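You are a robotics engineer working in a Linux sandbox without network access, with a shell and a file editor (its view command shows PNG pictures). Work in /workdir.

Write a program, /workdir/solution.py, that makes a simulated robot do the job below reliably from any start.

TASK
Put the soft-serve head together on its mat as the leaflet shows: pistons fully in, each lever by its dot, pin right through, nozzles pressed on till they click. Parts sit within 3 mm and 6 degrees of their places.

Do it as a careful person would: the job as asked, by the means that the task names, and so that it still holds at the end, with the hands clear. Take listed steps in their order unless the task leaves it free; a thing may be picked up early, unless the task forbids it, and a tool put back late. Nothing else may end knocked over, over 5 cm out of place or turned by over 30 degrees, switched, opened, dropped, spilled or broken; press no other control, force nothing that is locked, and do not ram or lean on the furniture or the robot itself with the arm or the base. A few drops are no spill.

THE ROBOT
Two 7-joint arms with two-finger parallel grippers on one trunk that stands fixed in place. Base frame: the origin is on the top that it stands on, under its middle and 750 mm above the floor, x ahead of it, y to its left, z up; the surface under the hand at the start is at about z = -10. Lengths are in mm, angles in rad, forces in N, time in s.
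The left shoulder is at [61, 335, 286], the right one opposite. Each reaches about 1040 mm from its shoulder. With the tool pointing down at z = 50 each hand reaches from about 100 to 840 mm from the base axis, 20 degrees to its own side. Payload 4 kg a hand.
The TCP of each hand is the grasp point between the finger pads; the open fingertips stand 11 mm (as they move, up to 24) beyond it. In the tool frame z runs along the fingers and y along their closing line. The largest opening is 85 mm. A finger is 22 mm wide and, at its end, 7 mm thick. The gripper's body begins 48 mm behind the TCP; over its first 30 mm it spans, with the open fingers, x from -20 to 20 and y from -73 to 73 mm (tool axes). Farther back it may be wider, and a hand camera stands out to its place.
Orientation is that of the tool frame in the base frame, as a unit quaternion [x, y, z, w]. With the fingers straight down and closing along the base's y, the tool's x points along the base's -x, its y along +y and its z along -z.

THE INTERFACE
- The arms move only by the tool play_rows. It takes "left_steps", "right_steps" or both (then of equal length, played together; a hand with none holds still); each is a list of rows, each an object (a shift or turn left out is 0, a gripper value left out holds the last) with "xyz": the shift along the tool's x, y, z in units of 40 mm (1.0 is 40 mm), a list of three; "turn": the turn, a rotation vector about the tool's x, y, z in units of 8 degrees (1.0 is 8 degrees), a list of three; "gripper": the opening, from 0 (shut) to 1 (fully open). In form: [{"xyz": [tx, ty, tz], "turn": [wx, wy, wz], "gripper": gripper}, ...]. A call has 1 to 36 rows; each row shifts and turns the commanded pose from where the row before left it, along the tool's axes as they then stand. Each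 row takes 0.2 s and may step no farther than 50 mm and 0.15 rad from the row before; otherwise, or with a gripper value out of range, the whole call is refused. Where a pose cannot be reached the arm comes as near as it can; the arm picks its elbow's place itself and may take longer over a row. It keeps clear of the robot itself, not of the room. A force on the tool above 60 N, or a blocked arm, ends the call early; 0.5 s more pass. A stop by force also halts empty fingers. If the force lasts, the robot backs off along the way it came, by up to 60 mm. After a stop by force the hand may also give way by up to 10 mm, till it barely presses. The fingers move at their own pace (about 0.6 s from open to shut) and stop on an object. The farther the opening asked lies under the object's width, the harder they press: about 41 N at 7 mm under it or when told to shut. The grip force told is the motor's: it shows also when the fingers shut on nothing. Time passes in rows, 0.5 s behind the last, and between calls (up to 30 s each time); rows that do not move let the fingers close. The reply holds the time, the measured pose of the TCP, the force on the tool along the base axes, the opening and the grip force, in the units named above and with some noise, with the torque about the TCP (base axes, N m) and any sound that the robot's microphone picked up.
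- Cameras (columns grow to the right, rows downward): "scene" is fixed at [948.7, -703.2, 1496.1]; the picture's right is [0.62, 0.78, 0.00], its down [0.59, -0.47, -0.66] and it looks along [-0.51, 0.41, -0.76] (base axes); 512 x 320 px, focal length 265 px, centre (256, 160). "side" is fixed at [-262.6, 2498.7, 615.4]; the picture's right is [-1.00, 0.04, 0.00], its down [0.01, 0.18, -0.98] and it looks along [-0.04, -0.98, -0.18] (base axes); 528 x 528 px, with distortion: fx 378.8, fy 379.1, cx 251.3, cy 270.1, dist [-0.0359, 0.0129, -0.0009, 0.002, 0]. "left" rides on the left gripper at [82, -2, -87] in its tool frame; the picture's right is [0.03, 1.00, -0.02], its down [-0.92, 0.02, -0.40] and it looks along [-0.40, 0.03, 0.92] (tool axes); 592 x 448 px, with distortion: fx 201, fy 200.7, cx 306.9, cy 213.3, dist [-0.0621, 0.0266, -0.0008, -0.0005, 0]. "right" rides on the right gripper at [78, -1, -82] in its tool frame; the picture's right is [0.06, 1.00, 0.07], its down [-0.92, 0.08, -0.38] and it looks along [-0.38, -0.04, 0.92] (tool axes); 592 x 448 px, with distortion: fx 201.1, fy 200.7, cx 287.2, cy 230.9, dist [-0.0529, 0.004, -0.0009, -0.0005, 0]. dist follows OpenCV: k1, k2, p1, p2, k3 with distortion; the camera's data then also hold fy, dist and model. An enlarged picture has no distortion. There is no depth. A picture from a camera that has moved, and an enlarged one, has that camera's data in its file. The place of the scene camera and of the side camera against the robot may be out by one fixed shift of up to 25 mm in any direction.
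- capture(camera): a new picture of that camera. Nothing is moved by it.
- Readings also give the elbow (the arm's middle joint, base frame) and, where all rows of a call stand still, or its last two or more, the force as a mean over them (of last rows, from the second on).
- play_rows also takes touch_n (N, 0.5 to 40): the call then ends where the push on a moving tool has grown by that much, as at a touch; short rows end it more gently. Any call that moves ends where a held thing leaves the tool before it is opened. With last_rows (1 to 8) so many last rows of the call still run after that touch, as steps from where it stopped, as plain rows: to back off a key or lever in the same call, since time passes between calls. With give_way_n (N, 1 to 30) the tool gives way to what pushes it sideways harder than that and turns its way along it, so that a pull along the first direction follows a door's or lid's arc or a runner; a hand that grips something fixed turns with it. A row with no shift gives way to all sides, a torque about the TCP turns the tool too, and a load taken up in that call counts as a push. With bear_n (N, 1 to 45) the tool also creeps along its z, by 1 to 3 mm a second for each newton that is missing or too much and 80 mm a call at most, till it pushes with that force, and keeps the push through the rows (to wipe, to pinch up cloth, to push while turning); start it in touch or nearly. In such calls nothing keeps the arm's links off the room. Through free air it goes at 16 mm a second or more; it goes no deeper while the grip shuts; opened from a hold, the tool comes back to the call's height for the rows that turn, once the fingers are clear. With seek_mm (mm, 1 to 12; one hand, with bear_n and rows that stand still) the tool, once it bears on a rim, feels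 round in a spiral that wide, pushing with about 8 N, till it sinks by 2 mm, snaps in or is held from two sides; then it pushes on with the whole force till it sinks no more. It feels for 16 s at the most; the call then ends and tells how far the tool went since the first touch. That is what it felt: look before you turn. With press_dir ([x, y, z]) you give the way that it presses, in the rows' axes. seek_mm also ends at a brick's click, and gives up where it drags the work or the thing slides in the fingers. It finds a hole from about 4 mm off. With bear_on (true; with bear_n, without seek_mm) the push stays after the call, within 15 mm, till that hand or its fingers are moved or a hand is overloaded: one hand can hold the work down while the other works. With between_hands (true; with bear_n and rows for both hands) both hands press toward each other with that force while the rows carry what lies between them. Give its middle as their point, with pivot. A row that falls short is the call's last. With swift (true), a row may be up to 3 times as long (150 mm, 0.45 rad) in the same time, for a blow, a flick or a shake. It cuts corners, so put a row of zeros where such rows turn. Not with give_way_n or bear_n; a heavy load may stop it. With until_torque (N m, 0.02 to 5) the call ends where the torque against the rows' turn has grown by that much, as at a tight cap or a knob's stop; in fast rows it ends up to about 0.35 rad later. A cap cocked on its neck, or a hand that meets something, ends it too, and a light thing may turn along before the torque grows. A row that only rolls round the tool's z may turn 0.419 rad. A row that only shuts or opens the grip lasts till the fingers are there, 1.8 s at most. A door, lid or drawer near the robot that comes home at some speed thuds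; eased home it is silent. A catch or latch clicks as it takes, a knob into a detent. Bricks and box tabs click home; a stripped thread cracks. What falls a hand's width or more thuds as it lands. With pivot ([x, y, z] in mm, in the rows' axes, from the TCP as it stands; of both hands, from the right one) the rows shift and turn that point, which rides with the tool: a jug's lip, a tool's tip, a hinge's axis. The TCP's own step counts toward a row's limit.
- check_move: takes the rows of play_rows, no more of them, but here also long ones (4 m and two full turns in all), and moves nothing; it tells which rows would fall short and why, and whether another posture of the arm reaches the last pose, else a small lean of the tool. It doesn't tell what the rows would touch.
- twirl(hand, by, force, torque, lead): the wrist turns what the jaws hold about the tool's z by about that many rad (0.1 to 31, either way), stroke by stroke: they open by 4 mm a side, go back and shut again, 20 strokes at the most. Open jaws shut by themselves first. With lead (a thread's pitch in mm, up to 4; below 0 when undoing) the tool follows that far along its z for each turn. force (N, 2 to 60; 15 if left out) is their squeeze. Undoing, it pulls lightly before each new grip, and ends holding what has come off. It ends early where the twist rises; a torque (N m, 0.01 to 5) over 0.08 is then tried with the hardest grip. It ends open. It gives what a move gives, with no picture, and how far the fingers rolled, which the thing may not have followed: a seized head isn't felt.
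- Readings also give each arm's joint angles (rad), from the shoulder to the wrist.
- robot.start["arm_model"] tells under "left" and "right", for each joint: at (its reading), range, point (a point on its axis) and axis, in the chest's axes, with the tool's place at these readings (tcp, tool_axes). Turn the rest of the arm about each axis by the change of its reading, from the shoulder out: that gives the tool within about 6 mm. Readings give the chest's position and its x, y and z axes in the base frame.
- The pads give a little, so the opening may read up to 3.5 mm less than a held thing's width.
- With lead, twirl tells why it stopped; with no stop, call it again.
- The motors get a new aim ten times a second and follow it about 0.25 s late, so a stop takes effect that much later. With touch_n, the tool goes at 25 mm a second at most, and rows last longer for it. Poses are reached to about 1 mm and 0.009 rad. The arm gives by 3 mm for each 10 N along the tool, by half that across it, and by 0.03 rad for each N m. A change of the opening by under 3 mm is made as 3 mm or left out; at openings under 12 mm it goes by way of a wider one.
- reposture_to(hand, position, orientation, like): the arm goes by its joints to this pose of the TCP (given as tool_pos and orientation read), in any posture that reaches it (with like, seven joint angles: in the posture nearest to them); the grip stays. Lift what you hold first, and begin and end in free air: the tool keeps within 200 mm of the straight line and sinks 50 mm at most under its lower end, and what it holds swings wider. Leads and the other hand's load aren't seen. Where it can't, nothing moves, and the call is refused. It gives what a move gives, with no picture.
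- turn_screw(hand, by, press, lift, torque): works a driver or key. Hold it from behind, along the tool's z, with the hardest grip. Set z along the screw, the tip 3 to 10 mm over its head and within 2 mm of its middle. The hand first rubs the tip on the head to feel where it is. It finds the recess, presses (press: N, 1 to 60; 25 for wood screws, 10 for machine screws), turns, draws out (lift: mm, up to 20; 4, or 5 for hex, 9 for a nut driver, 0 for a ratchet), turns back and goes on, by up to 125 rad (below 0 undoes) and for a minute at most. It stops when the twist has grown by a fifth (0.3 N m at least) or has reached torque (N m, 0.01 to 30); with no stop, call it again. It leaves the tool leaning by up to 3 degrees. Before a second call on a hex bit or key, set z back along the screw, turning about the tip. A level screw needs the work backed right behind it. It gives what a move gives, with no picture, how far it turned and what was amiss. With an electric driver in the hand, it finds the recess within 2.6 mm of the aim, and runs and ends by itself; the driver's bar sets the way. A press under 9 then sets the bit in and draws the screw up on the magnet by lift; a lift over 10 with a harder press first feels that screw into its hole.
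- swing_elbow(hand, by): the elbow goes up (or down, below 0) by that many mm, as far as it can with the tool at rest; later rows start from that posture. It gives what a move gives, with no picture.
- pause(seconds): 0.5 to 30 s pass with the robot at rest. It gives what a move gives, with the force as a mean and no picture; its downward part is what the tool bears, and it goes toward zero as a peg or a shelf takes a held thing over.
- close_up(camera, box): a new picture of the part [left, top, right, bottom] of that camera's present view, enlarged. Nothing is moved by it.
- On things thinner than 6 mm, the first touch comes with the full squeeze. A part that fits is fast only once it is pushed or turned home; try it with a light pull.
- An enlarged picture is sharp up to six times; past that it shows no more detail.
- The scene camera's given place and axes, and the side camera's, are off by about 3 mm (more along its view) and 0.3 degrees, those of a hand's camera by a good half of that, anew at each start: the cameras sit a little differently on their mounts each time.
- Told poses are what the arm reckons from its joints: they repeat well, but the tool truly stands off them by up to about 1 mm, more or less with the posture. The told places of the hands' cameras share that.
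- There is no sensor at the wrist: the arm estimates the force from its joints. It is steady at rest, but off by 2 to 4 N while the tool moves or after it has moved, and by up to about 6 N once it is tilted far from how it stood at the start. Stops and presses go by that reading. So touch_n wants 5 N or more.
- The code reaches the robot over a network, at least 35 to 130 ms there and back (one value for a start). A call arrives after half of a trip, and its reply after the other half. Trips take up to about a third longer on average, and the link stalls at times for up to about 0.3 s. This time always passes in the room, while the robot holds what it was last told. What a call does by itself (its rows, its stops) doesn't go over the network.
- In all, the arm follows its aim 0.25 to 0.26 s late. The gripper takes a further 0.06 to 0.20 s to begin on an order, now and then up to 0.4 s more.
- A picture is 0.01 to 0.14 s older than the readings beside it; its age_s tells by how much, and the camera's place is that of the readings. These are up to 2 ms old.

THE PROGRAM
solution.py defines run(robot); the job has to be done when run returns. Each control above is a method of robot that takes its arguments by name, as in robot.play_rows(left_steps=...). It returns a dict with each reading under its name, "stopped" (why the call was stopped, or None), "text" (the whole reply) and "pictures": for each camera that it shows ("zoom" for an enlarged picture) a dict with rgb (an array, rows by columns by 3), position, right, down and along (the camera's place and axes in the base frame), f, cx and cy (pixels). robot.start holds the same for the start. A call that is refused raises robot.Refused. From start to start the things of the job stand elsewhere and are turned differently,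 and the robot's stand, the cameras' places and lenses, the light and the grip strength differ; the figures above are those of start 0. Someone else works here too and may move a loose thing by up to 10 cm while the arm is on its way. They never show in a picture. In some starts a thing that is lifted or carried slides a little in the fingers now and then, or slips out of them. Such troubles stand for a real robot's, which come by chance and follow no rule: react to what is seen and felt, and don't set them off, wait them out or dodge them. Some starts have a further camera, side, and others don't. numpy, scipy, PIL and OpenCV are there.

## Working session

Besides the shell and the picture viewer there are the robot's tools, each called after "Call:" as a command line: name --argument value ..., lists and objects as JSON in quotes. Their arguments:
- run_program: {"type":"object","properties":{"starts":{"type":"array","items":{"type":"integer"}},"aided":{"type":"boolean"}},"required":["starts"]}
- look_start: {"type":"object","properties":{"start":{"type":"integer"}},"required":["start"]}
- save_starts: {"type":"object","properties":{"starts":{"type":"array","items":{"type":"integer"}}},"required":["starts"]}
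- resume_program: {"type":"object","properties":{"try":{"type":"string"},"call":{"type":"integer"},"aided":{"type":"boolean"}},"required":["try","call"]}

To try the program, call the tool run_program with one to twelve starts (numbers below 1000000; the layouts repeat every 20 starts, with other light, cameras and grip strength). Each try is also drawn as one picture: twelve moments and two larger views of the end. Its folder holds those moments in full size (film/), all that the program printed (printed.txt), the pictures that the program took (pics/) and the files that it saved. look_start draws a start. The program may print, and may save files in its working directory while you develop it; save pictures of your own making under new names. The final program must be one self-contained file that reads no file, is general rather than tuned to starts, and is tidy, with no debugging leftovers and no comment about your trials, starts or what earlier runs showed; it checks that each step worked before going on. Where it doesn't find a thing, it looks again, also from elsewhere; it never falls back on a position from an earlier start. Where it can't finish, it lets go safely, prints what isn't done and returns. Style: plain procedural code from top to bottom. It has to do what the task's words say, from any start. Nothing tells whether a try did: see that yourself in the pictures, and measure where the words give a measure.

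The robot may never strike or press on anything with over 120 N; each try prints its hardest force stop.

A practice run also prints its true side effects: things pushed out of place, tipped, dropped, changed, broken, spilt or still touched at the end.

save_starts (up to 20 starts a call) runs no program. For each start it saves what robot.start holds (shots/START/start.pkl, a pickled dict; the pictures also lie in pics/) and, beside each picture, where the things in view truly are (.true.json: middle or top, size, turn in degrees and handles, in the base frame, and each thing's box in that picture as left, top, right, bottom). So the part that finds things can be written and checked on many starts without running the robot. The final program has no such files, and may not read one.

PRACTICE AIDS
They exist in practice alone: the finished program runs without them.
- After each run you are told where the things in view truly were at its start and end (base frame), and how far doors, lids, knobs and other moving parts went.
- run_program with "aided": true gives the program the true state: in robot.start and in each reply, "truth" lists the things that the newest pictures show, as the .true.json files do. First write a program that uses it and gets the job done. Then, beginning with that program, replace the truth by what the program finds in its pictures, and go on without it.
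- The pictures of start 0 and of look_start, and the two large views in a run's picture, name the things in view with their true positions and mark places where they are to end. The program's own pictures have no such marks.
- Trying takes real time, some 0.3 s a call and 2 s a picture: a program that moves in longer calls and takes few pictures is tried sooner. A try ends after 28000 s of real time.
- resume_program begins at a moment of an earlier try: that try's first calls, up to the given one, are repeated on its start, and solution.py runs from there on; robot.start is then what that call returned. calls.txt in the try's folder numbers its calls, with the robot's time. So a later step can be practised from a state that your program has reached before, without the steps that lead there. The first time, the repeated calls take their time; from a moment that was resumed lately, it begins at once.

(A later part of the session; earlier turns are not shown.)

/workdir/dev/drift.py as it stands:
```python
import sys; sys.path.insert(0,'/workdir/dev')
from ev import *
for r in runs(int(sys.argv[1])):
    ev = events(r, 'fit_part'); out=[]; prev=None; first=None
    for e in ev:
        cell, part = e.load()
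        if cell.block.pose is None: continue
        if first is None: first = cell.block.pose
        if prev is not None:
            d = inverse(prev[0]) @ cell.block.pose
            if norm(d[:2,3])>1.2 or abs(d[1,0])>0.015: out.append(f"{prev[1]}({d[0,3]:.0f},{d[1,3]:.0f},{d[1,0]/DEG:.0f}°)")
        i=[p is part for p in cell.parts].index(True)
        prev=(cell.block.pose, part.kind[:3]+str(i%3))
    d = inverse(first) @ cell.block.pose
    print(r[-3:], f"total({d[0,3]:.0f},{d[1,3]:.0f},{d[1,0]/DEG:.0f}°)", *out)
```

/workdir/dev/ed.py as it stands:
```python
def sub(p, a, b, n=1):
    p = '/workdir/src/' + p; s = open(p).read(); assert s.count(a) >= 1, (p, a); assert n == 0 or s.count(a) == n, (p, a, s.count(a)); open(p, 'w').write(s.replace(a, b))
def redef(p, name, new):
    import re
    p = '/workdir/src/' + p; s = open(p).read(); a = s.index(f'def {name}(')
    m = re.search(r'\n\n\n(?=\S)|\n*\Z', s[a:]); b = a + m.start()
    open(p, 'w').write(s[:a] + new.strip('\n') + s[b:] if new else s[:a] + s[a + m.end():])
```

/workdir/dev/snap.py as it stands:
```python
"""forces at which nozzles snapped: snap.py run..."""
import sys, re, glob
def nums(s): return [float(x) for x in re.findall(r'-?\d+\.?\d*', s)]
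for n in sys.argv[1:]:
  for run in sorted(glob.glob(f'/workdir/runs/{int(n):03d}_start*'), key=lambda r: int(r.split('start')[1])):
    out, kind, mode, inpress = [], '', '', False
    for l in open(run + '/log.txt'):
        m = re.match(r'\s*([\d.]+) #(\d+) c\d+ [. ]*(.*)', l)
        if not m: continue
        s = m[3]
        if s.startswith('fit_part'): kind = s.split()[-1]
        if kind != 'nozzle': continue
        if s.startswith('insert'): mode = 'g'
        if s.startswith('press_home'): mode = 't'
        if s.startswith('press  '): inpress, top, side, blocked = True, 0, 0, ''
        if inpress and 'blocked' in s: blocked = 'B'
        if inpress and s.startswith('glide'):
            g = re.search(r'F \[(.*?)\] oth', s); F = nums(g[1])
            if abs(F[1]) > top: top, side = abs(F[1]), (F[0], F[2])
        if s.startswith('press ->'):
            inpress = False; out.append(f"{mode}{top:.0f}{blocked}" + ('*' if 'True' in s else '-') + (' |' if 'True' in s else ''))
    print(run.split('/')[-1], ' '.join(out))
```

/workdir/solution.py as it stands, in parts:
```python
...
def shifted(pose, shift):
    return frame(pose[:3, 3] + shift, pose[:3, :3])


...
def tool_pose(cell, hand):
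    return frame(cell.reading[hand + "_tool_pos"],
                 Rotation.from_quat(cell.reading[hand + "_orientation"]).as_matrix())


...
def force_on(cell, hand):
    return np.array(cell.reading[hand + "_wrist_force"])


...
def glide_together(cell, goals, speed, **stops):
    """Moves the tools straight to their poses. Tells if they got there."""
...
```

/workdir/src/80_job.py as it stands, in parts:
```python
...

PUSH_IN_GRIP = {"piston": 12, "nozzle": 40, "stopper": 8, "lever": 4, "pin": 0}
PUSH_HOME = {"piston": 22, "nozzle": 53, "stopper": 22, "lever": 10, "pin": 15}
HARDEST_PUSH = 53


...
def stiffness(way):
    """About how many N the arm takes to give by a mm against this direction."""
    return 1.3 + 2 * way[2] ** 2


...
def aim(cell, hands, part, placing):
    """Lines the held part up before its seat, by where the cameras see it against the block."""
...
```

```bash
cd /workdir && sed -n 375,560p runs/029_start163/log.txt | grep -E "glide|TEXT|press|best_push" | cut -c1-200 | awk 'NR<=75'
```

```text
 794.1 #437 c150 . . .  best_push  left <[600.3 240.9  24.5] z[ 0.04  1.   -0.  ] x[0. 0. 1.]> -> <[601.3 263.8  38.1] z[-0.03 -0.57 -0.82] x[-0.04 -0.82  0.57]>
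 810.2 #447 c150 . . .  glide right 14 8.5 True off [ 0.66 -5.01 -0.79] F [-2.5  -7.21  1.7 ] oth [ 0.4  -0.08  0.2 ] seat[ 0.7  -0.77  5.  ] tilt[-0.16 -0.04]
 810.2 #447 c150 . .  press  {'right': array([ 0.04,  1.  , -0.  ]), 'left': array([-0.04, -1.  ,  0.  ])} 40 9.00 [-1.2 -0.2  0.7] 
 810.9 #448 c150 . . .  glide right 48 True off [ 0.79 -8.36 -1.79] F [ -4.09 -12.28   2.  ] oth [ 0.64  6.23 -0.3 ] seat[ 0.77 -1.98  3.58] tilt[-0.11  0.32]
 811.7 #449 c150 . . .  glide right 48 True off [  1.01 -11.15  -3.09] F [ -5.53 -16.05   2.5 ] oth [-0.91 11.97  0.7 ] seat[ 0.95 -2.71  1.37] tilt[-0.21  0.73]
 812.5 #450 c150 . . .  glide right 48 True off [  2.54 -14.86  -4.79] F [ -3.66 -20.07   1.2 ] oth [-1.38 18.56  0.6 ] seat[ 2.43 -3.36 -0.12] tilt[-0.47  0.98]
 813.2 #451 c150 . . .  glide right 48 True off [  3.78 -14.78  -4.89] F [ -0.05 -17.72   1.2 ] oth [-0.61 21.59  1.7 ] seat[ 2.53 -1.94 -5.39] tilt[-0.55  1.14]
 814.0 #452 c150 . . .  glide right 48 True off [  5.25 -18.27  -4.99] F [ -0.79 -21.55  -1.5 ] oth [ 0.51 23.44  2.  ] seat[ 2.62 -1.73 -9.46] tilt[-0.36  1.3 ]
 815.3 #453 c150 . . .  glide right 50 True off [ 1.67 -0.73 -1.39] F [ 3.13  1.83 -1.9 ] oth [ 1.54 -0.94  0.7 ] seat[ 1.71 -1.47 -9.02] tilt[-0.    0.13]
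 815.3 #453 c150 . .  press -> False
 819.3 #458 c150 .  press_home  nozzle 
 819.3 #458 c151 . .  best_push  right <[595.6 110.2  23.2] z[-0.05 -1.    0.  ] x[ 1.   -0.05 -0.  ]> -> <[589.7  91.8  41.6] z[ 0.26  0.33 -0.91] x[-0.04  0.94  0.33]>
 829.9 #460 c151 . . .  best_push  left <[602.7 239.7  24.4] z[ 0.05  1.   -0.  ] x[0. 0. 1.]> -> <[603.9 262.5  38. ] z[-0.03 -0.57 -0.82] x[-0.04 -0.82  0.57]>
 836.9 #468 c151 . .  glide right 16 9 True off [ 1.01 -3.38 -0.24] F [ 0.06 -5.1   2.7 ] oth [-0.13 -1.31 -0.  ] [585.2 121.1  40.8]
 836.9 #468 c151 . .  press  {'right': array([ 0.05,  1.  , -0.  ]), 'left': array([-0.05, -1.  ,  0.  ])} 53 9.00 [1.3 1.1 2.6] 
 837.6 #469 c151 . . .  glide right 48 True off [ 1.49 -7.99 -1.04] F [-1.31 -9.68  3.7 ] oth [-1.09  5.75  1.4 ] [585.7 121.5  40. ]
 838.4 #470 c151 . . .  glide right 48 True off [  2.31 -12.31  -2.18] F [ -2.04 -15.12   3.  ] oth [-0.97 11.27  2.1 ] [586.1 122.5  39.5]
 839.1 #471 c151 . . .  glide right 48 True off [  3.33 -17.29  -3.52] F [ -2.74 -20.97   3.  ] oth [-0.97 17.07  1.3 ] [586.4 122.9  39.2]
 839.9 #472 c151 . . .  glide right 48 True off [  4.47 -22.46  -4.8 ] F [ -3.9  -27.63   3.4 ] oth [-2.41 21.81  3.1 ] [586.6 123.3  39.2]
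 840.7 #473 c151 . . .  glide right 48 True off [  5.63 -27.3   -6.48] F [ -3.62 -33.23   3.3 ] oth [-2.88 27.19  3.5 ] [586.7 124.1  38.8]
 841.5 #474 c151 . . .  glide right 48 True off [  6.86 -32.46  -7.98] F [ -4.84 -40.7    4.2 ] oth [-5.62 33.76  6.6 ] [586.7 124.5  38.9]
 842.2 #475 c151 . . .  glide right 48 True off [  8.86 -37.96  -9.3 ] F [ -3.69 -45.65   2.3 ] oth [-3.99 39.15  6.7 ] [587.5 124.6  39.1]
 842.2 #476 c151 . . . .  TEXT play_rows stopped in row 1 (left hand): the arm was blocked; the commanded pose is now the measured one
 843.5 #476 c151 . . .  glide right 48 False off [ 10.69 -45.19 -10.36] F [-0.55 -3.03  2.1 ] oth [ 1.   -0.05  1.5 ] [587.5 123.   39.4]
 844.3 #477 c151 . . .  glide right 50 True off [ 1.   -1.52 -2.84] F [ 2.  -3.8  1.6] oth [1.65 0.99 1.2 ] [585.2 121.5  38.2]
 844.3 #477 c151 . .  press -> False
 856.1 #487 c152 .  press_home  nozzle 
 856.1 #487 c152 . .  best_push  right <[596.1 109.2  23.7] z[-0.05 -1.    0.  ] x[ 1.   -0.05 -0.  ]> -> <[590.2  90.8  42.1] z[ 0.26  0.33 -0.91] x[-0.04  0.94  0.33]>
 860.6 #489 c152 . . .  best_push  left <[603.4 241.   24.3] z[ 0.05  1.   -0.  ] x[0. 0. 1.]> -> <[604.6 263.9  37.9] z[-0.03 -0.57 -0.82] x[-0.04 -0.82  0.57]>
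 868.9 #497 c152 . . .  TEXT play_rows stopped in row 4 (right hand): the force on the tool changed by as much as was asked; the commanded pose now lies on the row's line, as far along as t
 870.5 #497 c152 . .  glide right 16 9 False off [ 0.56 -5.33 -0.12] F [1.29 0.17 0.4 ] oth [-0.48 -2.23  0.2 ] [584.9 122.6  41.5]
 870.5 #497 c152 . .  press  {'right': array([ 0.05,  1.  , -0.  ]), 'left': array([-0.05, -1.  ,  0.  ])} 53 14.33 [2.1 1.8 0.2] 
 871.2 #498 c152 . . .  glide right 48 True off [ 0.91 -4.21  0.38] F [ 1.96 -4.9   2.  ] oth [-1.07  3.15  1.4 ] [585.3 123.7  42. ]
 872.0 #499 c152 . . .  glide right 48 True off [ 2.14 -8.94 -0.72] F [  1.01 -11.36   2.  ] oth [-1.64  8.32  1.2 ] [586.2 124.6  40.5]
 872.8 #500 c152 . . .  glide right 48 True off [  3.65 -14.07  -2.02] F [  1.1  -18.77   1.9 ] oth [-1.79 14.83  1.2 ] [586.7 125.3  40. ]
 873.5 #501 c152 . . .  glide right 48 True off [  5.14 -19.5   -3.32] F [  0.36 -25.62   2.5 ] oth [-2.87 19.98  1.9 ] [586.7 125.9  39.9]
 874.3 #502 c152 . . .  glide right 48 True off [  6.69 -25.1   -4.7 ] F [  0.14 -30.94   2.2 ] oth [-3.71 24.54  4.  ] [586.8 126.3  39.8]
 875.1 #503 c152 . . .  glide right 48 True off [  8.1  -30.69  -6.16] F [  1.53 -36.37   2.6 ] oth [-4.56 29.2   4.1 ] [586.7 126.7  39.7]
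 876.0 #504 c152 . . .  glide right 48 True off [  9.53 -36.65  -7.8 ] F [  1.   -43.31   3.  ] oth [-4.68 35.3   6.2 ] [586.7 126.9  39.5]
 876.0 #505 c152 . . . .  TEXT play_rows stopped in row 1 (right hand): the arm was blocked; the commanded pose is now the measured one
 877.3 #505 c152 . . .  glide right 48 False off [ 11.59 -43.39  -8.7 ] F [ 1.78 -3.41  1.5 ] oth [-0.35 -0.92  0.2 ] [587.3 126.4  40.2]
 878.1 #506 c152 . . .  glide right 50 True off [ 1.45 -1.58 -2.22] F [ 2.12 -4.09  0.2 ] oth [1.52 1.58 0.7 ] [585.8 124.8  39.4]
 878.1 #506 c152 . .  press -> False
 891.2 #516 c153 .  press_home  nozzle 
 891.2 #516 c153 . .  best_push  right <[597.5 111.2  23.8] z[-0.05 -1.    0.  ] x[ 1.   -0.05 -0.  ]> -> <[591.6  92.9  42.2] z[ 0.26  0.33 -0.91] x[-0.04  0.94  0.33]>
 896.3 #518 c153 . . .  best_push  left <[604.6 243.3  24.2] z[ 0.05  1.   -0.  ] x[0. 0. 1.]> -> <[605.8 266.1  37.7] z[-0.03 -0.57 -0.82] x[-0.04 -0.82  0.57]>
 905.5 #526 c154 . .  glide right 16 9 True off [ 0.55 -5.2  -1.2 ] F [-0.87 -8.06  3.3 ] oth [ 0.43 -0.48  0.3 ] [586.2 125.   40.9]
 905.5 #526 c154 . .  press  {'right': array([ 0.05,  1.  , -0.  ]), 'left': array([-0.05, -1.  ,  0.  ])} 53 9.00 [ 1.2 -1.1  3.3] 
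 906.3 #527 c154 . . .  glide right 48 True off [ 1.57 -8.81 -1.8 ] F [ -0.47 -13.74   2.  ] oth [-0.37  4.99  1.6 ] [587.2 126.8  40.3]
 907.0 #528 c154 . . .  glide right 48 True off [  3.04 -13.55  -2.98] F [ -0.78 -17.27   2.7 ] oth [ 0.04 10.42  1.6 ] [587.8 127.6  39.6]
 907.8 #529 c154 . . .  glide right 48 True off [  4.65 -18.78  -4.52] F [  0.14 -23.13   2.3 ] oth [ 0.26 15.64  0.3 ] [588.1 128.1  39.1]
 908.6 #530 c154 . . .  glide right 48 True off [  6.25 -23.51  -6.16] F [  0.59 -27.81   1.7 ] oth [-1.82 20.93  2.1 ] [588.1 129.2  38.9]
 909.5 #531 c154 . . .  glide right 48 True off [  7.73 -28.79  -7.76] F [  0.08 -33.34   2.3 ] oth [-2.08 25.83  2.1 ] [588.  129.5  38.9]
 910.3 #532 c154 . . .  glide right 48 True off [  9.11 -33.99  -9.16] F [  0.75 -40.12   2.4 ] oth [-2.43 32.22  3.9 ] [587.9 129.8  39.1]
 910.3 #533 c154 . . . .  TEXT play_rows stopped in row 1 (right hand): the arm was blocked; the commanded pose is now the measured one
 911.5 #533 c154 . . .  glide right 48 False off [ 10.51 -41.17 -10.1 ] F [ 0.17 -1.29  2.8 ] oth [ 0.65 -0.87  0.4 ] [587.9 128.2  39.6]
 912.3 #534 c154 . . .  glide right 50 True off [ 1.37 -1.75 -2.6 ] F [ 1.94 -2.6  -0.4 ] oth [0.29 0.12 1.9 ] [587.  126.5  39.5]
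 912.3 #534 c154 . .  press -> False
 923.7 #544 c154 .  press_home  nozzle 
 923.7 #544 c154 . .  best_push  right <[597.9 113.2  23.8] z[-0.05 -1.    0.  ] x[ 1.   -0.05 -0.  ]> -> <[592.   94.9  42.1] z[ 0.26  0.33 -0.91] x[-0.04  0.94  0.33]>
 928.5 #546 c155 . . .  best_push  left <[605.  245.1  24.2] z[ 0.05  1.   -0.  ] x[0. 0. 1.]> -> <[606.2 268.   37.8] z[-0.03 -0.57 -0.82] x[-0.04 -0.82  0.57]>
 937.6 #554 c155 . .  glide right 16 9 True off [ 0.3  -5.2  -0.53] F [-0.9  -7.56  4.3 ] oth [-0.13 -1.31  0.9 ] [586.2 126.6  41.5]
 937.6 #554 c155 . .  press  {'right': array([ 0.05,  1.  , -0.  ]), 'left': array([-0.05, -1.  ,  0.  ])} 53 9.00 [-0.3 -0.6  1. ] 
 938.3 #555 c155 . . .  glide right 48 True off [ 1.71 -8.72 -1.53] F [ -0.01 -11.12   5.5 ] oth [-0.33  4.29  1.6 ] [587.6 128.5  40.5]
 939.1 #556 c155 . . .  glide right 48 True off [  3.31 -13.4   -2.63] F [ -0.   -16.82   4.9 ] oth [-0.75 10.37  2.4 ] [588.  129.2  40.2]
 939.9 #557 c155 . . .  glide right 48 True off [  4.77 -18.06  -4.27] F [  2.02 -20.92   3.8 ] oth [-0.58 16.39  2.1 ] [588.  130.   39.6]
 940.7 #558 c155 . . .  glide right 48 True off [  6.12 -23.29  -5.99] F [  1.42 -26.56   4.  ] oth [-2.41 22.6   2.7 ] [587.9 130.3  39.4]
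 941.5 #559 c155 . . .  glide right 48 True off [  7.48 -28.6   -7.67] F [  1.3  -31.78   4.5 ] oth [-3.48 27.65  4.7 ] [587.9 130.7  39.4]
 942.2 #560 c155 . . .  glide right 48 True off [  8.5  -33.71  -9.35] F [  1.17 -38.69   3.1 ] oth [-3.71 31.95  4.7 ] [587.5 131.3  39.4]
 942.2 #561 c155 . . . .  TEXT play_rows stopped in row 1 (right hand): the arm was blocked; the commanded pose is now the measured one
 943.5 #561 c155 . . .  glide right 48 False off [ 10.25 -40.45 -10.63] F [ 0.27 -1.39  3.3 ] oth [ 0.37 -1.28  1.3 ] [588.2 130.4  39.8]
 944.2 #562 c155 . . .  glide right 50 True off [ 0.59 -1.79 -2.13] F [ 2.65 -2.66  0.1 ] oth [0.86 0.85 1.6 ] [586.5 128.6  39.9]
 944.2 #562 c155 . .  press -> False
 956.1 #572 c155 .  press_home  nozzle 
 956.1 #572 c156 . .  best_push  right <[598.8 114.9  23.8] z[-0.05 -1.    0.  ] x[ 1.   -0.05 -0.  ]> -> <[592.9  96.5  42.2] z[ 0.26  0.33 -0.91] x[-0.04  0.94  0.33]>
```

```bash
cd /workdir && cat > /tmp/e.py <<'EOF'
exec(open('/workdir/dev/ed.py').read())
sub('80_job.py','"nozzle": 40, "stopper": 8','"nozzle": 30, "stopper": 8')
sub('80_job.py','HARDEST_PUSH = 53\n','STEADY_PUSH, HARDEST_PUSH = 26, 53\n')
redef('80_job.py','press','''def shove(cell, ways, force):
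    """Pushes harder by that force in one row, since an arm that is strained so far for longer counts as blocked."""
    lags = {hand: (cell.aim[hand] - tool_pose(cell, hand))[:3, 3] for hand in ways}
    glide_together(cell, {hand: shifted(cell.aim[hand], force / stiffness(way) * lags[hand] / max(lags[hand] @ way, 5))
                          for hand, way in ways.items()}, 200)


def press(cell, ways, force, farthest, rest):
    """The first hand pushes its way till something clicks or the force is reached, while a second
    one pushes back so that the work stays in place. Then they ease off. Tells if it clicked.

    Rest is the force that the first hand reads in free air.
    """
    starts, clicks, (pusher, *backer) = dict(cell.aim), cell.clicks, ways
    unloaded = {hand: tool_pose(cell, hand) for hand in ways}

    def gone(hand):
        return (tool_pose(cell, hand) - starts[hand])[:3, 3] @ ways[hand]

    def astray(hand):
        shift = (tool_pose(cell, hand) - unloaded[hand])[:3, 3]
        return shift - shift @ ways[hand] * ways[hand]

    for _ in range(40):
        missing_force = force - (rest - force_on(cell, pusher)) @ ways[pusher]
        if missing_force < 0 or sum(map(gone, ways)) > farthest or cell.clicks > clicks:
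            break
        if force - missing_force > STEADY_PUSH:
            shove(cell, ways, missing_force + 2)
            break
        back_in_place = np.clip(0.8 * sum(map(gone, backer)), -2.5, 2.5) * ways[pusher]
        steps = {hand: min(missing_force + 2, 7) / stiffness(way) * way + back_in_place - 0.8 * astray(hand)
                 for hand, way in ways.items()}
        if not glide_together(cell, {hand: shifted(cell.aim[hand], step) for hand, step in steps.items()}, 48):
            break
    glide_together(cell, {hand: shifted(starts[hand], gone(hand) * way) for hand, way in ways.items()}, 50)
    return cell.clicks > clicks
''')
EOF
python /tmp/e.py && (cat src/*.py dev/trace.py dev/only.py; echo "ONLY = ('piston','nozzle')") > solution.py && python -c "import ast;ast.parse(open('solution.py').read())" && cat dev/only.py
```

```text
_assemble = assemble
def assemble(cell):
    for p in cell.parts: p.home = p.kind not in ONLY
    _assemble(cell)
```

Call:
run_program --starts '[163,173]' --aided true

```text
start 163: the program ran to its end; ended at 872 s after 610 calls; force stops 0; side effects: none; picture: runs/030_start163/film.png
truly, at the start (base frame, mm): piston middle [705.0, 426.0, 22.0], turned 155.0 degrees; piston middle [635.0, 459.0, 22.0], turned 155.0 degrees; piston middle [566.0, 491.0, 22.0], turned 155.0 degrees; pivot pin middle [680.0, 559.0, 22.0], turned -115.0 degrees; brown lever middle [492.0, -128.0, 13.0], turned 53.0 degrees; yellow lever middle [697.0, -217.0, 10.0], turned 33.0 degrees; pink lever middle [620.0, -91.0, 55.0], turned -13.0 degrees; air bleed stopper middle [745.0, -196.0, 12.0], turned -76.0 degrees; air bleed stopper middle [480.0, -200.0, 12.0], turned -67.0 degrees; star nozzle middle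 [708.0, -33.0, 24.0], turned -89.0 degrees; star nozzle middle [633.0, -17.0, 24.0], turned -13.0 degrees; star nozzle middle [559.0, 0.0, 24.0], turned -73.0 degrees; soft-serve head leaflet middle [312.0, 195.0, 127.0], turned 84.0 degrees; lever drying board middle [622.0, -83.0, 15.0], turned 77.0 degrees; dispenser block middle [591.0, 168.0, 35.0], turned -3.0 degrees; rubber bar mat middle [592.0, 188.0, -2.0], turned 87.0 degrees
truly, at the end (base frame, mm): piston middle [660.0, 203.0, 24.0], turned -6.0 degrees; piston middle [607.0, 210.0, 24.0], turned 173.0 degrees; piston middle [555.0, 216.0, 24.0], turned -7.0 degrees; pivot pin middle [680.0, 559.0, 22.0], turned -115.0 degrees; brown lever middle [492.0, -128.0, 13.0], turned 53.0 degrees; yellow lever middle [697.0, -217.0, 10.0], turned 33.0 degrees; pink lever middle [620.0, -91.0, 55.0], turned -13.0 degrees; air bleed stopper middle [745.0, -196.0, 12.0], turned -76.0 degrees; air bleed stopper middle [480.0, -200.0, 12.0], turned -67.0 degrees; star nozzle middle [600.0, 144.0, 25.0], turned -7.0 degrees; star nozzle middle [653.0, 138.0, 25.0], turned -7.0 degrees; star nozzle middle [547.0, 150.0, 25.0], turned -7.0 degrees; piston drying board middle [650.0, 491.0, 9.0], turned 65.0 degrees; dispenser block middle [605.0, 186.0, 35.0], turned -7.0 degrees; rubber bar mat middle [609.0, 205.0, -2.0], turned 91.0 degrees; soft-serve head leaflet middle [312.0, 195.0, 127.0], turned 84.0 degrees
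the piston slipped out of the fingers
the nozzle is not in its seat
The head is put together.

start 173: the program ran to its end; ended at 505 s after 321 calls; force stops 1, the hardest at 70 N; side effects: none; picture: runs/030_start173/film.png
truly, at the start (base frame, mm): piston middle [691.0, 230.0, 23.0], turned -169.0 degrees; piston middle [621.0, 216.0, 23.0], turned 11.0 degrees; piston middle [553.0, 203.0, 23.0], turned -169.0 degrees; pivot pin middle [601.0, 315.0, 23.0], turned -79.0 degrees; brown lever middle [711.0, -350.0, 55.0], turned 34.0 degrees; yellow lever middle [774.0, -392.0, 15.0], turned -79.0 degrees; pink lever middle [740.0, -310.0, 24.0], turned -94.0 degrees; air bleed stopper middle [650.0, -350.0, 24.0], turned 52.0 degrees; air bleed stopper middle [701.0, -279.0, 24.0], turned -172.0 degrees; star nozzle middle [787.0, -201.0, 24.0], turned -166.0 degrees; star nozzle middle [717.0, -213.0, 25.0], turned 10.0 degrees; star nozzle middle [648.0, -225.0, 24.0], turned -170.0 degrees; piston drying board middle [615.0, 248.0, 11.0], turned 101.0 degrees; soft-serve head leaflet middle [377.0, -83.0, 130.0], turned 101.0 degrees; dispenser block middle [654.0, -34.0, 35.0], turned 10.0 degrees; lever drying board middle [730.0, -273.0, 17.0], turned 100.0 degrees
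truly, at the end (base frame, mm): piston middle [699.0, -6.0, 25.0], turned 8.0 degrees; piston middle [652.0, -12.0, 25.0], turned 8.0 degrees; piston middle [603.0, -19.0, 25.0], turned 8.0 degrees; pivot pin middle [601.0, 315.0, 23.0], turned -79.0 degrees; brown lever middle [711.0, -350.0, 55.0], turned 34.0 degrees; yellow lever middle [774.0, -392.0, 15.0], turned -79.0 degrees; pink lever middle [740.0, -310.0, 24.0], turned -94.0 degrees; air bleed stopper middle [650.0, -350.0, 24.0], turned 52.0 degrees; air bleed stopper middle [701.0, -279.0, 24.0], turned -172.0 degrees; star nozzle middle [660.0, -72.0, 26.0], turned 8.0 degrees; star nozzle middle [612.0, -80.0, 26.0], turned 9.0 degrees; star nozzle middle [709.0, -66.0, 26.0], turned 12.0 degrees; piston drying board middle [615.0, 248.0, 11.0], turned 101.0 degrees; lever drying board middle [730.0, -273.0, 17.0], turned 100.0 degrees; blue napkin middle [193.0, -479.0, 15.0], its own corners [[298.0, -542.0, -2.0], [297.0, -449.0, -2.0], [90.0, -482.0, -2.0], [221.0, -547.0, 22.0]], 25% lying open
The head is put together.
```

```bash
cd /workdir && python dev/snap.py 30; grep -n "TEXT" runs/030_start1*/log.txt | grep -v "changed by as much" | cut -c1-220; python dev/drift.py 30
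```

```text
030_start163 g28- t29B- t26B- t25B- t32- t25- t29- t31- t25- t31B* | g25- t28B- t28B* | g30- t28B* |
030_start173 g32- t26* | g26* | g27- t20* |
runs/030_start163/log.txt:66: 209.8 #99 c88 . . .  TEXT play_rows stopped in row 4 (left hand): the held thing left the tool; the commanded pose is now the measured one
runs/030_start163/log.txt:201: 392.1 #232 c99 . . . .  TEXT play_rows stopped in row 1 (left hand): the arm was blocked; the commanded pose is now the measured one
runs/030_start163/log.txt:222: 423.4 #258 c100 . . . .  TEXT play_rows stopped in row 1 (left hand): the arm was blocked; the commanded pose is now the measured one
runs/030_start163/log.txt:244: 453.7 #284 c101 . . . .  TEXT play_rows stopped in row 1 (left hand): the arm was blocked; the commanded pose is now the measured one
runs/030_start163/log.txt:378: 659.1 #450 c110 . . . .  TEXT play_rows heard: snap / stopped in row 1 (left hand): the arm was blocked; the commanded pose is now the measured one
runs/030_start163/log.txt:431: 726.7 #510 c112 . . . .  TEXT play_rows stopped in row 1 (left hand): the arm was blocked; the commanded pose is now the measured one
runs/030_start163/log.txt:452: 766.4 #536 c114 . . . .  TEXT play_rows heard: snap / stopped in row 1 (left hand): the arm was blocked; the commanded pose is now the measured one
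runs/030_start163/log.txt:506: 849.5 #596 c118 . . . .  TEXT play_rows heard: snap / stopped in row 1 (left hand): the arm was blocked; the commanded pose is now the measured one
runs/030_start173/log.txt:185: 342.4 #211 c96 . . . .  TEXT play_rows heard: snap / stopped in row 1 (left hand): the force on the tool passed its limit at 70 N (the readings are from after the stop); the commanded pose 
runs/030_start173/log.txt:220: 397.7 #249 c98 . . . .  TEXT play_rows heard: snap
runs/030_start173/log.txt:276: 478.9 #308 c103 . . . .  TEXT play_rows heard: snap
163 total(10,20,-6°) pis0(-0,1,0°) noz0(2,-2,-1°) noz0(-0,0,-1°) noz0(1,2,-1°) noz0(1,4,-0°) noz0(-0,3,-1°) noz0(1,2,-1°) noz0(1,4,0°) noz0(1,3,0°) noz1(1,3,0°) noz1(-0,-1,-2°)
173 total(-0,-1,-0°)
```

```bash
cd /workdir && sed -n 188,382p runs/030_start163/log.txt | grep -E "glide right (200|50)|TEXT|press ->|best_push|follow nozzle" -B1 | grep -v "^--" | grep -v "follow block" | cut -c1-190 | head -90; sed -n 176,190p runs/030_start173/log.txt | cut -c1-190
```

```text
 376.5 #217 c98 . .  follow nozzle True 0.34 [217] 8 moved [-0.01  0.6  -0.38] 0.2deg err[-1.42 -2.83 -1.16] seat[-0.08 -0.41  6.9 ] tilt[0.17 0.16]
 376.5 #217 c98 .  press_home  nozzle 
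 376.5 #217 c98 . .  best_push  right <[535.9 107.5  23.9] z[-0.06 -1.    0.  ] x[ 1.   -0.06 -0.  ]> -> <[534.9  88.9  42.9] z[ 0.02  0.34 -0.94] x[0.05 0.94 0.34]>
 380.2 #219 c98 . .  brace  left nozzle [<[533.6  65.8  89.9] z[ 0.02  0.34 -0.94] x[0.05 0.94 0.34]> <[534.9  88.9  42.9] z[ 0.02  0.34 -0.94] x[0.05 0.94 0.34]> <[535.3  95.8  42.9] z[ 0.0
 380.2 #219 c99 . . .  best_push  left <[543.4 239.3  24.2] z[ 0.06  1.   -0.  ] x[0. 0. 1.]> -> <[544.5 257.9  43.2] z[-0.02 -0.34 -0.94] x[-0.05 -0.94  0.34]>
 392.1 #231 c99 . . .  glide right 48 True off [  3.84 -22.15  -5.99] F [ -4.74 -29.32   1.7 ] oth [-1.9  26.23  1.  ] [529.9 126.1  40.1]
 392.1 #232 c99 . . . .  TEXT play_rows stopped in row 1 (left hand): the arm was blocked; the commanded pose is now the measured one
 393.4 #232 c99 . . .  glide right 200 False off [  8.45 -43.7  -11.25] F [-2.79 -2.06  1.3 ] oth [-0.42  0.38 -0.2 ] [530.8 125.8  40.6]
 394.1 #233 c99 . . .  glide right 50 True off [ 0.9  -1.27 -3.27] F [ 1.66 -2.81 -0.5 ] oth [1.11 3.37 0.6 ] [529.7 124.6  39.3]
 394.1 #233 c99 . .  press -> False
 405.5 #243 c99 . . .  follow nozzle False 0.21 [242, 243] 1 moved [-0.41 -6.88 -0.38] 0.2deg err[-0.06 -0.84 -1.03] seat[-0.08 -0.41  6.9 ] tilt[0.17 0.16]
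 405.5 #243 c99 . . .  follow nozzle True 0.48 [242, 243] 8 moved [-0.12  1.71 -0.22] 0.5deg err[-0.17  0.26 -0.86] seat[-0.24 -0.11  5.8 ] tilt[ 0.15 -0.52]
 405.5 #243 c99 .  press_home  nozzle 
 405.5 #243 c99 . .  best_push  right <[537.2 110.6  24. ] z[-0.05 -1.    0.  ] x[ 1.   -0.05 -0.  ]> -> <[531.3  92.2  42.4] z[ 0.26  0.33 -0.91] x[-0.04  0.94  0.33]>
 411.1 #245 c100 . .  brace  left nozzle [<[518.   69.8  87.8] z[ 0.26  0.33 -0.91] x[-0.04  0.94  0.33]> <[531.3  92.2  42.4] z[ 0.26  0.33 -0.91] x[-0.04  0.94  0.33]> <[531.7  98.   42.4]
 411.1 #245 c100 . . .  best_push  left <[544.3 241.3  24.4] z[ 0.05  1.   -0.  ] x[0. 0. 1.]> -> <[545.3 259.9  43.4] z[-0.02 -0.34 -0.94] x[-0.05 -0.94  0.34]>
 423.4 #257 c100 . . .  glide right 48 True off [  5.12 -21.19  -5.35] F [ -2.14 -26.46   0.5 ] oth [-4.79 28.68  4.1 ] [525.9 125.2  39.5]
 423.4 #258 c100 . . . .  TEXT play_rows stopped in row 1 (left hand): the arm was blocked; the commanded pose is now the measured one
 424.7 #258 c100 . . .  glide right 200 False off [  9.96 -42.92 -10.78] F [-0.47 -4.23  2.3 ] oth [0.17 0.61 1.2 ] [525.6 124.6  39.4]
 425.4 #259 c100 . . .  glide right 50 True off [ 0.88 -1.11 -2.89] F [-0.83 -4.85  0.4 ] oth [1.11 3.47 1.8 ] [525.5 123.5  39. ]
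 425.4 #259 c100 . .  press -> False
 437.2 #269 c100 . . .  follow nozzle False 0.23 [268, 269] 1 moved [-0.6  -5.77 -0.22] 0.5deg err[-0.32  0.95 -1.03] seat[-0.24 -0.11  5.8 ] tilt[ 0.15 -0.52]
 437.2 #269 c100 . . .  follow nozzle True 0.46 [268, 269] 8 moved [ 0.1   1.71 -0.  ] 0.5deg err[-0.12  0.95 -0.82] seat[-0.11 -0.01  5.79] tilt[0.48 0.06]
 437.2 #269 c100 .  press_home  nozzle 
 437.2 #269 c101 . .  best_push  right <[537.2 111.3  24.2] z[-0.07 -1.    0.  ] x[ 1.   -0.07 -0.  ]> -> <[535.7  88.4  37.8] z[ 0.04  0.57 -0.82] x[0.05 0.82 0.57]>
 441.0 #271 c101 . .  brace  left nozzle [<[533.4  53.8  78.7] z[ 0.04  0.57 -0.82] x[0.05 0.82 0.57]> <[535.7  88.4  37.8] z[ 0.04  0.57 -0.82] x[0.05 0.82 0.57]> <[536.1  94.2  37.8] z[ 0.
 441.0 #271 c101 . . .  best_push  left <[545.9 241.9  24.2] z[ 0.07  1.   -0.  ] x[0. 0. 1.]> -> <[547.1 260.5  43.2] z[-0.02 -0.34 -0.94] x[-0.06 -0.94  0.34]>
 449.0 #279 c101 . . .  TEXT play_rows stopped in row 4 (right hand): the force on the tool changed by as much as was asked; the commanded pose now lies on the row's line, as far along as t
 453.7 #283 c101 . . .  glide right 48 True off [  5.03 -18.    -3.62] F [ -4.6  -25.39   3.3 ] oth [-1.69 27.95  2.3 ] [528.6 129.9  35.4]
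 453.7 #284 c101 . . . .  TEXT play_rows stopped in row 1 (left hand): the arm was blocked; the commanded pose is now the measured one
 455.0 #284 c101 . . .  glide right 200 False off [ 11.16 -39.04  -7.7 ] F [-2.43 -2.48  2.5 ] oth [0.67 0.45 0.6 ] [528.8 130.2  35.6]
 455.8 #285 c101 . . .  glide right 50 True off [ 0.63 -0.3  -1.58] F [-2.25 -2.17  0.5 ] oth [0.97 1.87 0.4 ] [527.3 129.9  36. ]
 455.8 #285 c101 . .  press -> False
 466.5 #295 c101 . . .  follow nozzle False 0.23 [294, 295] 1 moved [-0.52 -5.76 -0.  ] 0.5deg err[-1.4  -2.78  0.39] seat[-0.11 -0.01  5.79] tilt[0.48 0.06]
 466.5 #295 c101 . . .  follow nozzle False 0.27 [294, 295] 8 moved [ 0.14  1.71 -0.  ] 0.5deg err[-1.4  -2.78  0.39] seat[-0.11 -0.01  5.79] tilt[0.48 0.06]
 474.6 #299 c102 . . .  follow nozzle False 0.29 [298, 299] 1 moved [-0.51 -5.77 -0.  ] 0.5deg err[-1.08 -2.52 -0.11] seat[-0.11 -0.01  5.79] tilt[0.48 0.06]
 474.6 #299 c102 . . .  follow nozzle False 0.29 [298, 299] 8 moved [ 0.14  1.71 -0.  ] 0.5deg err[-1.08 -2.52 -0.11] seat[-0.11 -0.01  5.79] tilt[0.48 0.06]
 485.0 #303 c102 . . .  follow nozzle False 0.28 [302, 303] 1 moved [-0.53 -5.76 -0.  ] 0.5deg err[-1.61 -2.55  0.5 ] seat[-0.11 -0.01  5.79] tilt[0.48 0.06]
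 485.0 #303 c103 . . .  follow nozzle False 0.27 [302, 303] 8 moved [ 0.14  1.71 -0.  ] 0.5deg err[-1.61 -2.55  0.5 ] seat[-0.11 -0.01  5.79] tilt[0.48 0.06]
 490.2 #307 c104 . .  follow piston False 0.22 [306, 307] 36 moved [ -3.53 -39.61  -0.06] 0.0deg err[-0.19  0.86  0.14] seat[0.   0.06 0.73] tilt[-0.  0.]
 490.2 #307 c104 . .  follow nozzle True 0.30 [306, 307] 1 moved [ 1.08 -1.57 -0.49] 0.8deg err[ 0.51  1.57 -0.29] seat[ 1.09 -0.38  1.47] tilt[ 0.6  -0.52]
 490.2 #307 c104 . .  follow nozzle True 0.35 [306, 307] 8 moved [ 1.93  5.49 -0.26] 1.0deg err[ 0.69  1.15 -0.06] seat[ 1.33 -0.08  1.86] tilt[ 0.51 -0.91]
 490.2 #307 c104 .  press_home  nozzle 
 490.2 #307 c104 . .  best_push  right <[537.8 116.5  23.8] z[-0.09 -1.    0.  ] x[ 1.   -0.09 -0.  ]> -> <[536.1  97.9  42.8] z[ 0.03  0.34 -0.94] x[0.08 0.94 0.34]>
 496.5 #309 c104 . .  brace  left nozzle [<[534.   74.9  89.8] z[ 0.03  0.34 -0.94] x[0.08 0.94 0.34]> <[536.1  97.9  42.8] z[ 0.03  0.34 -0.94] x[0.08 0.94 0.34]> <[536.3  99.8  42.8] z[ 0.
 496.5 #309 c105 . . .  best_push  left <[547.5 243.4  24.2] z[ 0.09  1.   -0.  ] x[0. 0. 1.]> -> <[549.2 262.   43.2] z[-0.03 -0.34 -0.94] x[-0.08 -0.94  0.34]>
 509.2 #321 c105 . . .  glide right 48 True off [  3.22 -21.26  -3.71] F [ -5.7  -32.05   8.  ] oth [-1.18 23.89  4.3 ] [525.6 148.9  41.3]
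 511.3 #323 c105 . . .  glide right 50 True off [ 1.22 -1.91 -1.47] F [-0.03  0.3   2.1 ] oth [ 1.03 -0.31  2.  ] [524.9 147.9  40.9]
 511.3 #323 c105 . .  press -> False
 522.7 #333 c105 . . .  follow nozzle False 0.22 [332, 333] 1 moved [ 1.23 -2.   -0.26] 1.0deg err[-0.06  1.   -0.04] seat[ 1.33 -0.08  1.86] tilt[ 0.51 -0.91]
 522.7 #333 c105 . . .  follow nozzle True 0.31 [332, 333] 8 moved [ 1.67  3.76 -1.04] 0.5deg err[-0.41 -0.69 -0.83] seat[ 1.19 -0.98  3.58] tilt[ 0.36 -0.32]
 522.7 #333 c105 .  press_home  nozzle 
 522.7 #333 c105 . .  best_push  right <[537.4 117.7  23.1] z[-0.11 -0.99  0.  ] x[ 0.99 -0.11 -0.  ]> -> <[535.4  99.1  42.1] z[ 0.04  0.34 -0.94] x[0.1  0.93 0.34]>
 527.0 #335 c105 . .  brace  left nozzle [<[533.   76.2  89.1] z[ 0.04  0.34 -0.94] x[0.1  0.93 0.34]> <[535.4  99.1  42.1] z[ 0.04  0.34 -0.94] x[0.1  0.93 0.34]> <[535.8 102.7  42.1] z[ 0.
 527.0 #335 c106 . . .  best_push  left <[549.8 246.1  24.2] z[ 0.11  0.99 -0.  ] x[0. 0. 1.]> -> <[551.8 264.6  43.2] z[-0.04 -0.34 -0.94] x[-0.1  -0.93  0.34]>
 538.3 #346 c106 . . .  glide right 48 True off [  3.15 -16.33  -2.75] F [ -3.09 -24.89   5.5 ] oth [ 1.67 16.78  1.7 ] [522.3 160.6  40.6]
 540.4 #348 c106 . . .  glide right 50 True off [ 0.67 -1.54 -0.85] F [ 1.58 -1.54  0.2 ] oth [0.03 0.61 0.4 ] [521.2 161.4  40.9]
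 540.4 #348 c106 . .  press -> False
 551.8 #358 c106 . . .  follow nozzle False 0.28 [357, 358] 1 moved [ 0.86 -3.7  -1.04] 0.5deg err[ 0.44 -0.65 -0.76] seat[ 1.19 -0.98  3.58] tilt[ 0.36 -0.32]
 551.8 #358 c106 . . .  follow nozzle True 0.34 [357, 358] 8 moved [ 1.62  3.67 -1.17] 0.5deg err[ 0.38 -0.73 -0.89] seat[ 1.12 -1.1   3.68] tilt[ 0.43 -0.34]
 551.8 #358 c106 .  press_home  nozzle 
 551.8 #358 c106 . .  best_push  right <[538.2 121.6  23. ] z[-0.11 -0.99  0.  ] x[ 0.99 -0.11 -0.  ]> -> <[536.2 103.1  42.1] z[ 0.04  0.34 -0.94] x[0.1  0.93 0.34]>
 556.1 #360 c106 . .  brace  left nozzle [<[533.6  80.1  89.1] z[ 0.04  0.34 -0.94] x[0.1  0.93 0.34]> <[536.2 103.1  42.1] z[ 0.04  0.34 -0.94] x[0.1  0.93 0.34]> <[536.6 106.8  42.1] z[ 0.
 556.1 #360 c107 . . .  best_push  left <[551.  250.1  24.3] z[ 0.11  0.99 -0.  ] x[0. 0. 1.]> -> <[553.  268.6  43.3] z[-0.04 -0.34 -0.94] x[-0.1  -0.93  0.34]>
 568.1 #372 c107 . . .  glide right 48 True off [  3.78 -20.54  -3.01] F [ -2.67 -28.88   7.3 ] oth [ 1.34 23.7   1.  ] [523.2 167.8  40.5]
 570.3 #374 c107 . . .  glide right 50 True off [ 0.63 -1.55 -1.77] F [ 1.63 -2.83 -1.1 ] oth [-0.09  0.79  1.4 ] [520.7 167.4  39.9]
 570.3 #374 c107 . .  press -> False
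 581.7 #384 c107 . . .  follow nozzle False 0.26 [383, 384] 1 moved [ 0.74 -3.8  -1.17] 0.5deg err[-0.05 -0.84 -0.97] seat[ 1.12 -1.1   3.68] tilt[ 0.43 -0.34]
 581.7 #384 c107 . . .  follow nozzle True 0.34 [383, 384] 8 moved [ 1.64  3.74 -1.17] 0.4deg err[-0.09 -0.74 -0.97] seat[ 1.08 -1.11  3.59] tilt[ 0.36 -0.26]
 581.7 #384 c107 .  press_home  nozzle 
 581.7 #384 c107 . .  best_push  right <[537.5 125.6  23. ] z[-0.12 -0.99  0.  ] x[ 0.99 -0.12 -0.  ]> -> <[535.2 107.1  42. ] z[ 0.04  0.34 -0.94] x[0.12 0.93 0.34]>
 586.1 #386 c107 . .  brace  left nozzle [<[532.3  84.2  89. ] z[ 0.04  0.34 -0.94] x[0.12 0.93 0.34]> <[535.2 107.1  42. ] z[ 0.04  0.34 -0.94] x[0.12 0.93 0.34]> <[535.7 110.7  42. ] z[ 0.
 586.1 #386 c108 . . .  best_push  left <[552.4 253.8  24.2] z[ 0.12  0.99 -0.  ] x[0. 0. 1.]> -> <[554.7 272.3  43.2] z[-0.04 -0.34 -0.94] x[-0.12 -0.93  0.34]>
 598.7 #398 c108 . . .  glide right 48 True off [  3.85 -21.1   -3.39] F [ -5.91 -30.81   8.1 ] oth [ 2.59 22.92 -0.4 ] [518.  179.1  40.4]
 600.8 #400 c108 . . .  glide right 50 True off [ 1.44 -2.1  -1.55] F [ 1.91 -2.27  0.1 ] oth [1.88 1.05 1.2 ] [517.5 178.   40. ]
 600.8 #400 c108 . .  press -> False
 612.5 #410 c108 . . .  follow nozzle True 0.30 [409, 410] 1 moved [ 0.72 -1.27 -0.45] 0.6deg err[ 0.38  2.37 -0.15] seat[ 0.78 -0.41  1.16] tilt[ 0.52 -0.19]
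 612.5 #410 c108 . . .  follow nozzle True 0.34 [409, 410] 8 moved [ 1.69  3.66 -1.09] 0.6deg err[ 0.33 -0.13 -0.79] seat[ 1.08 -1.02  3.64] tilt[ 0.46 -0.34]
 612.5 #410 c108 .  press_home  nozzle 
 612.5 #410 c108 . .  best_push  right <[537.8 128.3  23.1] z[-0.14 -0.99  0.  ] x[ 0.99 -0.14 -0.  ]> -> <[535.3 109.8  42.2] z[ 0.05  0.34 -0.94] x[0.13 0.93 0.34]>
 617.3 #412 c109 . .  brace  left nozzle [<[532.1  86.9  89.2] z[ 0.05  0.34 -0.94] x[0.13 0.93 0.34]> <[535.3 109.8  42.2] z[ 0.05  0.34 -0.94] x[0.13 0.93 0.34]> <[535.8 113.4  42.2] z[ 0.
 617.3 #412 c109 . . .  best_push  left <[554.3 256.3  24.3] z[ 0.14  0.99 -0.  ] x[0. 0. 1.]> -> <[556.8 274.7  43.3] z[-0.05 -0.34 -0.94] x[-0.13 -0.93  0.34]>
 628.7 #423 c109 . . .  glide right 48 True off [  2.64 -16.66  -2.96] F [ -2.76 -25.34   7.1 ] oth [ 2.13 16.26  0.5 ] [515.1 187.2  40.3]
 630.8 #425 c109 . . .  glide right 50 True off [ 1.85 -2.15 -1.46] F [ 3.25 -3.68  0.4 ] oth [0.68 1.61 1.4 ] [515.5 188.2  40.2]
 630.8 #425 c109 . .  press -> False
 642.5 #435 c109 . . .  follow nozzle False 0.29 [434, 435] 1 moved [ 0.69 -3.76 -1.09] 0.6deg err[ 0.1  -0.63 -0.69] seat[ 1.08 -1.02  3.64] tilt[ 0.46 -0.34]
 642.5 #435 c109 . . .  follow nozzle True 0.37 [434, 435] 8 moved [ 1.89  5.49 -0.42] 0.4deg err[ 0.32  1.19 -0.02] seat[ 1.16 -0.34  1.81] tilt[-0.   -0.41]
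 642.5 #435 c109 .  press_home  nozzle 
 642.5 #435 c110 . .  best_push  right <[539.8 133.6  23.9] z[-0.13 -0.99  0.  ] x[ 0.99 -0.13 -0.  ]> -> <[537.4 115.1  42.9] z[ 0.04  0.34 -0.94] x[0.12 0.93 0.34]>
 647.2 #437 c110 . .  brace  left nozzle [<[534.4  92.2  89.9] z[ 0.04  0.34 -0.94] x[0.12 0.93 0.34]> <[537.4 115.1  42.9] z[ 0.04  0.34 -0.94] x[0.12 0.93 0.34]> <[537.6 116.9  42.9] z[ 0.
 332.1 #198 c96 . . .  best_push  left <[595.2  24.1  24.7] z[-0.16  0.99 -0.  ] x[-0.  0.  1.]> -> <[591.4  46.7  38.2] z[ 0.09 -0.57 -0.82] x[ 0.13 -0.81  0.57]>
 333.8 #201 c96 . . .  follow block True 0.68 [201] 1 moved [ 0.78 -0.11  0.07] 0.1deg err[ 0.69  1.43 -0.66] 
 336.4 #204 c96 . .  follow block True 0.80 [204] 1 moved [ 0.34 -0.92  0.1 ] 0.2deg err[ 1.03  0.51 -0.63] 
 339.3 #206 c96 . .  glide right 16 9 True off [-0.07 -3.72  0.08] F [-1.56 -3.29  2.  ] oth [ 2.65 -1.15 -0.3 ] [ 586.1 -207.8   46.3]
 339.3 #206 c96 . .  press  {'right': array([-0.16,  0.99, -0.  ]), 'left': array([ 0.16, -0.99,  0.  ])} 53 9.00 [-0.1  0.8  0.8] 
 340.1 #207 c96 . . .  glide right 48 True off [-0.02 -8.34  0.18] F [-2.69 -8.27  2.5 ] oth [0.59 7.2  3.  ] [ 586.2 -207.5   46.4]
 340.9 #208 c96 . . .  glide right 48 True off [ -0.32 -13.73   0.36] F [ -5.92 -14.32   4.1 ] oth [-0.83 13.92  5.1 ] [ 585.8 -207.1   46.5]
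 341.7 #209 c96 . . .  glide right 48 True off [  0.61 -18.71   0.22] F [ -2.94 -20.8    2.9 ] oth [-2.01 20.91  7.9 ] [ 587.  -206.2   46.2]
 342.4 #210 c96 . . .  glide right 48 True off [  1.6  -24.2   -0.56] F [ -2.41 -26.16   2.4 ] oth [-4.82 29.59 11.9 ] [ 587.3 -205.6   45.5]
 342.4 #211 c96 . . . .  TEXT play_rows heard: snap / stopped in row 1 (left hand): the force on the tool passed its limit at 70 N (the readings are from after the stop); the commanded pose 
 343.5 #211 c96 . . .  glide right 200 False off [  3.2  -43.57  -1.16] F [-0.36 -0.35  1.2 ] oth [1.68 0.33 0.7 ] [ 587.4 -203.4   45.4]
 344.3 #212 c96 . . .  glide right 50 True off [-0.78 -1.28 -1.02] F [ 1.2  -0.71 -0.9 ] oth [1.79 1.02 0.3 ] [ 585.4 -204.7   45.2]
 344.3 #212 c96 . .  press -> True
 348.6 #216 c96 . .  look_over  [nozzle] 
 356.2 #222 c97 . . .  follow block True 0.65 [221] 1 moved [-0.64  0.43  0.33] 0.3deg err[ 0.4   0.94 -0.4 ] 
```

```bash
cd /workdir && for r in 21 24 27 28 29; do python dev/snap.py $r; done 2>&1 | cut -c1-150; cat dev/snap.py
```

```text
021_start100 g27* | g13* | g20* |
021_start101 g34* | g34- t35* | g34* |
021_start104 g26* | g31* | g31B- t17* |
021_start105 g15* | g14* | g16* |
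021_start106 g37* | g34* | g33* |
021_start108 g8* | g8* | g11* |
021_start109 g16* | g16* | g21* |
021_start112 g36* | g37* | g34* |
021_start116 g29* | g30- t26- t38- t37- t31- t31- t41- t23- t32-
021_start118 g30* | g30* | g23* |
024_start122 g25* | g20* | g34B* |
024_start123 g15* | g10* | g13* |
024_start124 g38* | g38B* | g30* |
024_start130 g31* | g35* | g31* |
024_start131 g16* | g12* | g17* |
024_start133 g11* | g5* | g10* |
024_start134 g34* | g29* | g31B* |
024_start135 g34B* | g30* | g36* |
024_start136 g35* | g31* | g30* |
024_start137 g4* | g15* | g9* |
024_start139 g18- t30* | g25- t20* | g20* |
027_start140 g18* | g20* | g21* |
027_start141 g25* | g19* | g33* |
027_start145 g29* | g38* | g36* |
027_start146 g42- t26* | g40- t31* | g38B- t34* |
027_start147 g16* | g19* | g19* |
027_start148 g25* | g30* | g20* |
027_start149 g35* | g34* | g36* |
027_start150 g15* | g18* | g12* |
027_start151 g18* | g18* | g11* |
027_start152 g28* | g31* | g28* |
027_start155 g9* | g11* | g9* |
027_start158 g37* | g36* | g25* |
028_start161 g17* | g37* | g27* |
028_start162 g13* | g10* | g12* |
028_start163 g29- t48B- t50B- t48B- t50B- t49B- t48B- t50B- t49B* | g33- t40B- t43B- t45B- t39B- t40B- t40B- t42B- t39B- t41B- t40B- t43B- t38B-
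028_start164 g19* | g20* | g12* |
028_start166 g13* | g25* | g16* |
028_start168 g42-
028_start170 g31* | g34B- t35* | g32* |
028_start173 
028_start174 g26* | g32B- t34* | g23* |
028_start176 g14* | g13* | g13* |
028_start177 
028_start179 g31* | g39* | g35B* |
029_start116 g34* | g38* | g36* |
029_start163 g28- t47B- t50B* | g22- t46B- t43B- t40B- t39B- t39B- t40B- t41* | g41- t34* |
029_start168 g31* | g30* | g31* |
029_start177 g23* | g26* | g18* |
"""forces at which nozzles snapped: snap.py run..."""
import sys, re, glob
def nums(s): return [float(x) for x in re.findall(r'-?\d+\.?\d*', s)]
for n in sys.argv[1:]:
  for run in sorted(glob.glob(f'/workdir/runs/{int(n):03d}_start*'), key=lambda r: int(r.split('start')[1])):
    out, kind, mode, inpress = [], '', '', False
    for l in open(run + '/log.txt'):
        m = re.match(r'\s*([\d.]+) #(\d+) c\d+ [. ]*(.*)', l)
        if not m: continue
        s = m[3]
        if s.startswith('fit_part'): kind = s.split()[-1]
        if kind != 'nozzle': continue
        if s.startswith('insert'): mode = 'g'
        if s.startswith('press_home'): mode = 't'
        if s.startswith('press  '): inpress, top, side, blocked = True, 0, 0, ''
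        if inpress and 'blocked' in s: blocked = 'B'
        if inpress and s.startswith('glide'):
            g = re.search(r'F \[(.*?)\] oth', s); F = nums(g[1])
            if abs(F[1]) > top: top, side = abs(F[1]), (F[0], F[2])
        if s.startswith('press ->'):
            inpress = False; out.append(f"{mode}{top:.0f}{blocked}" + ('*' if 'True' in s else '-') + (' |' if 'True' in s else ''))
    print(run.split('/')[-1], ' '.join(out))
```

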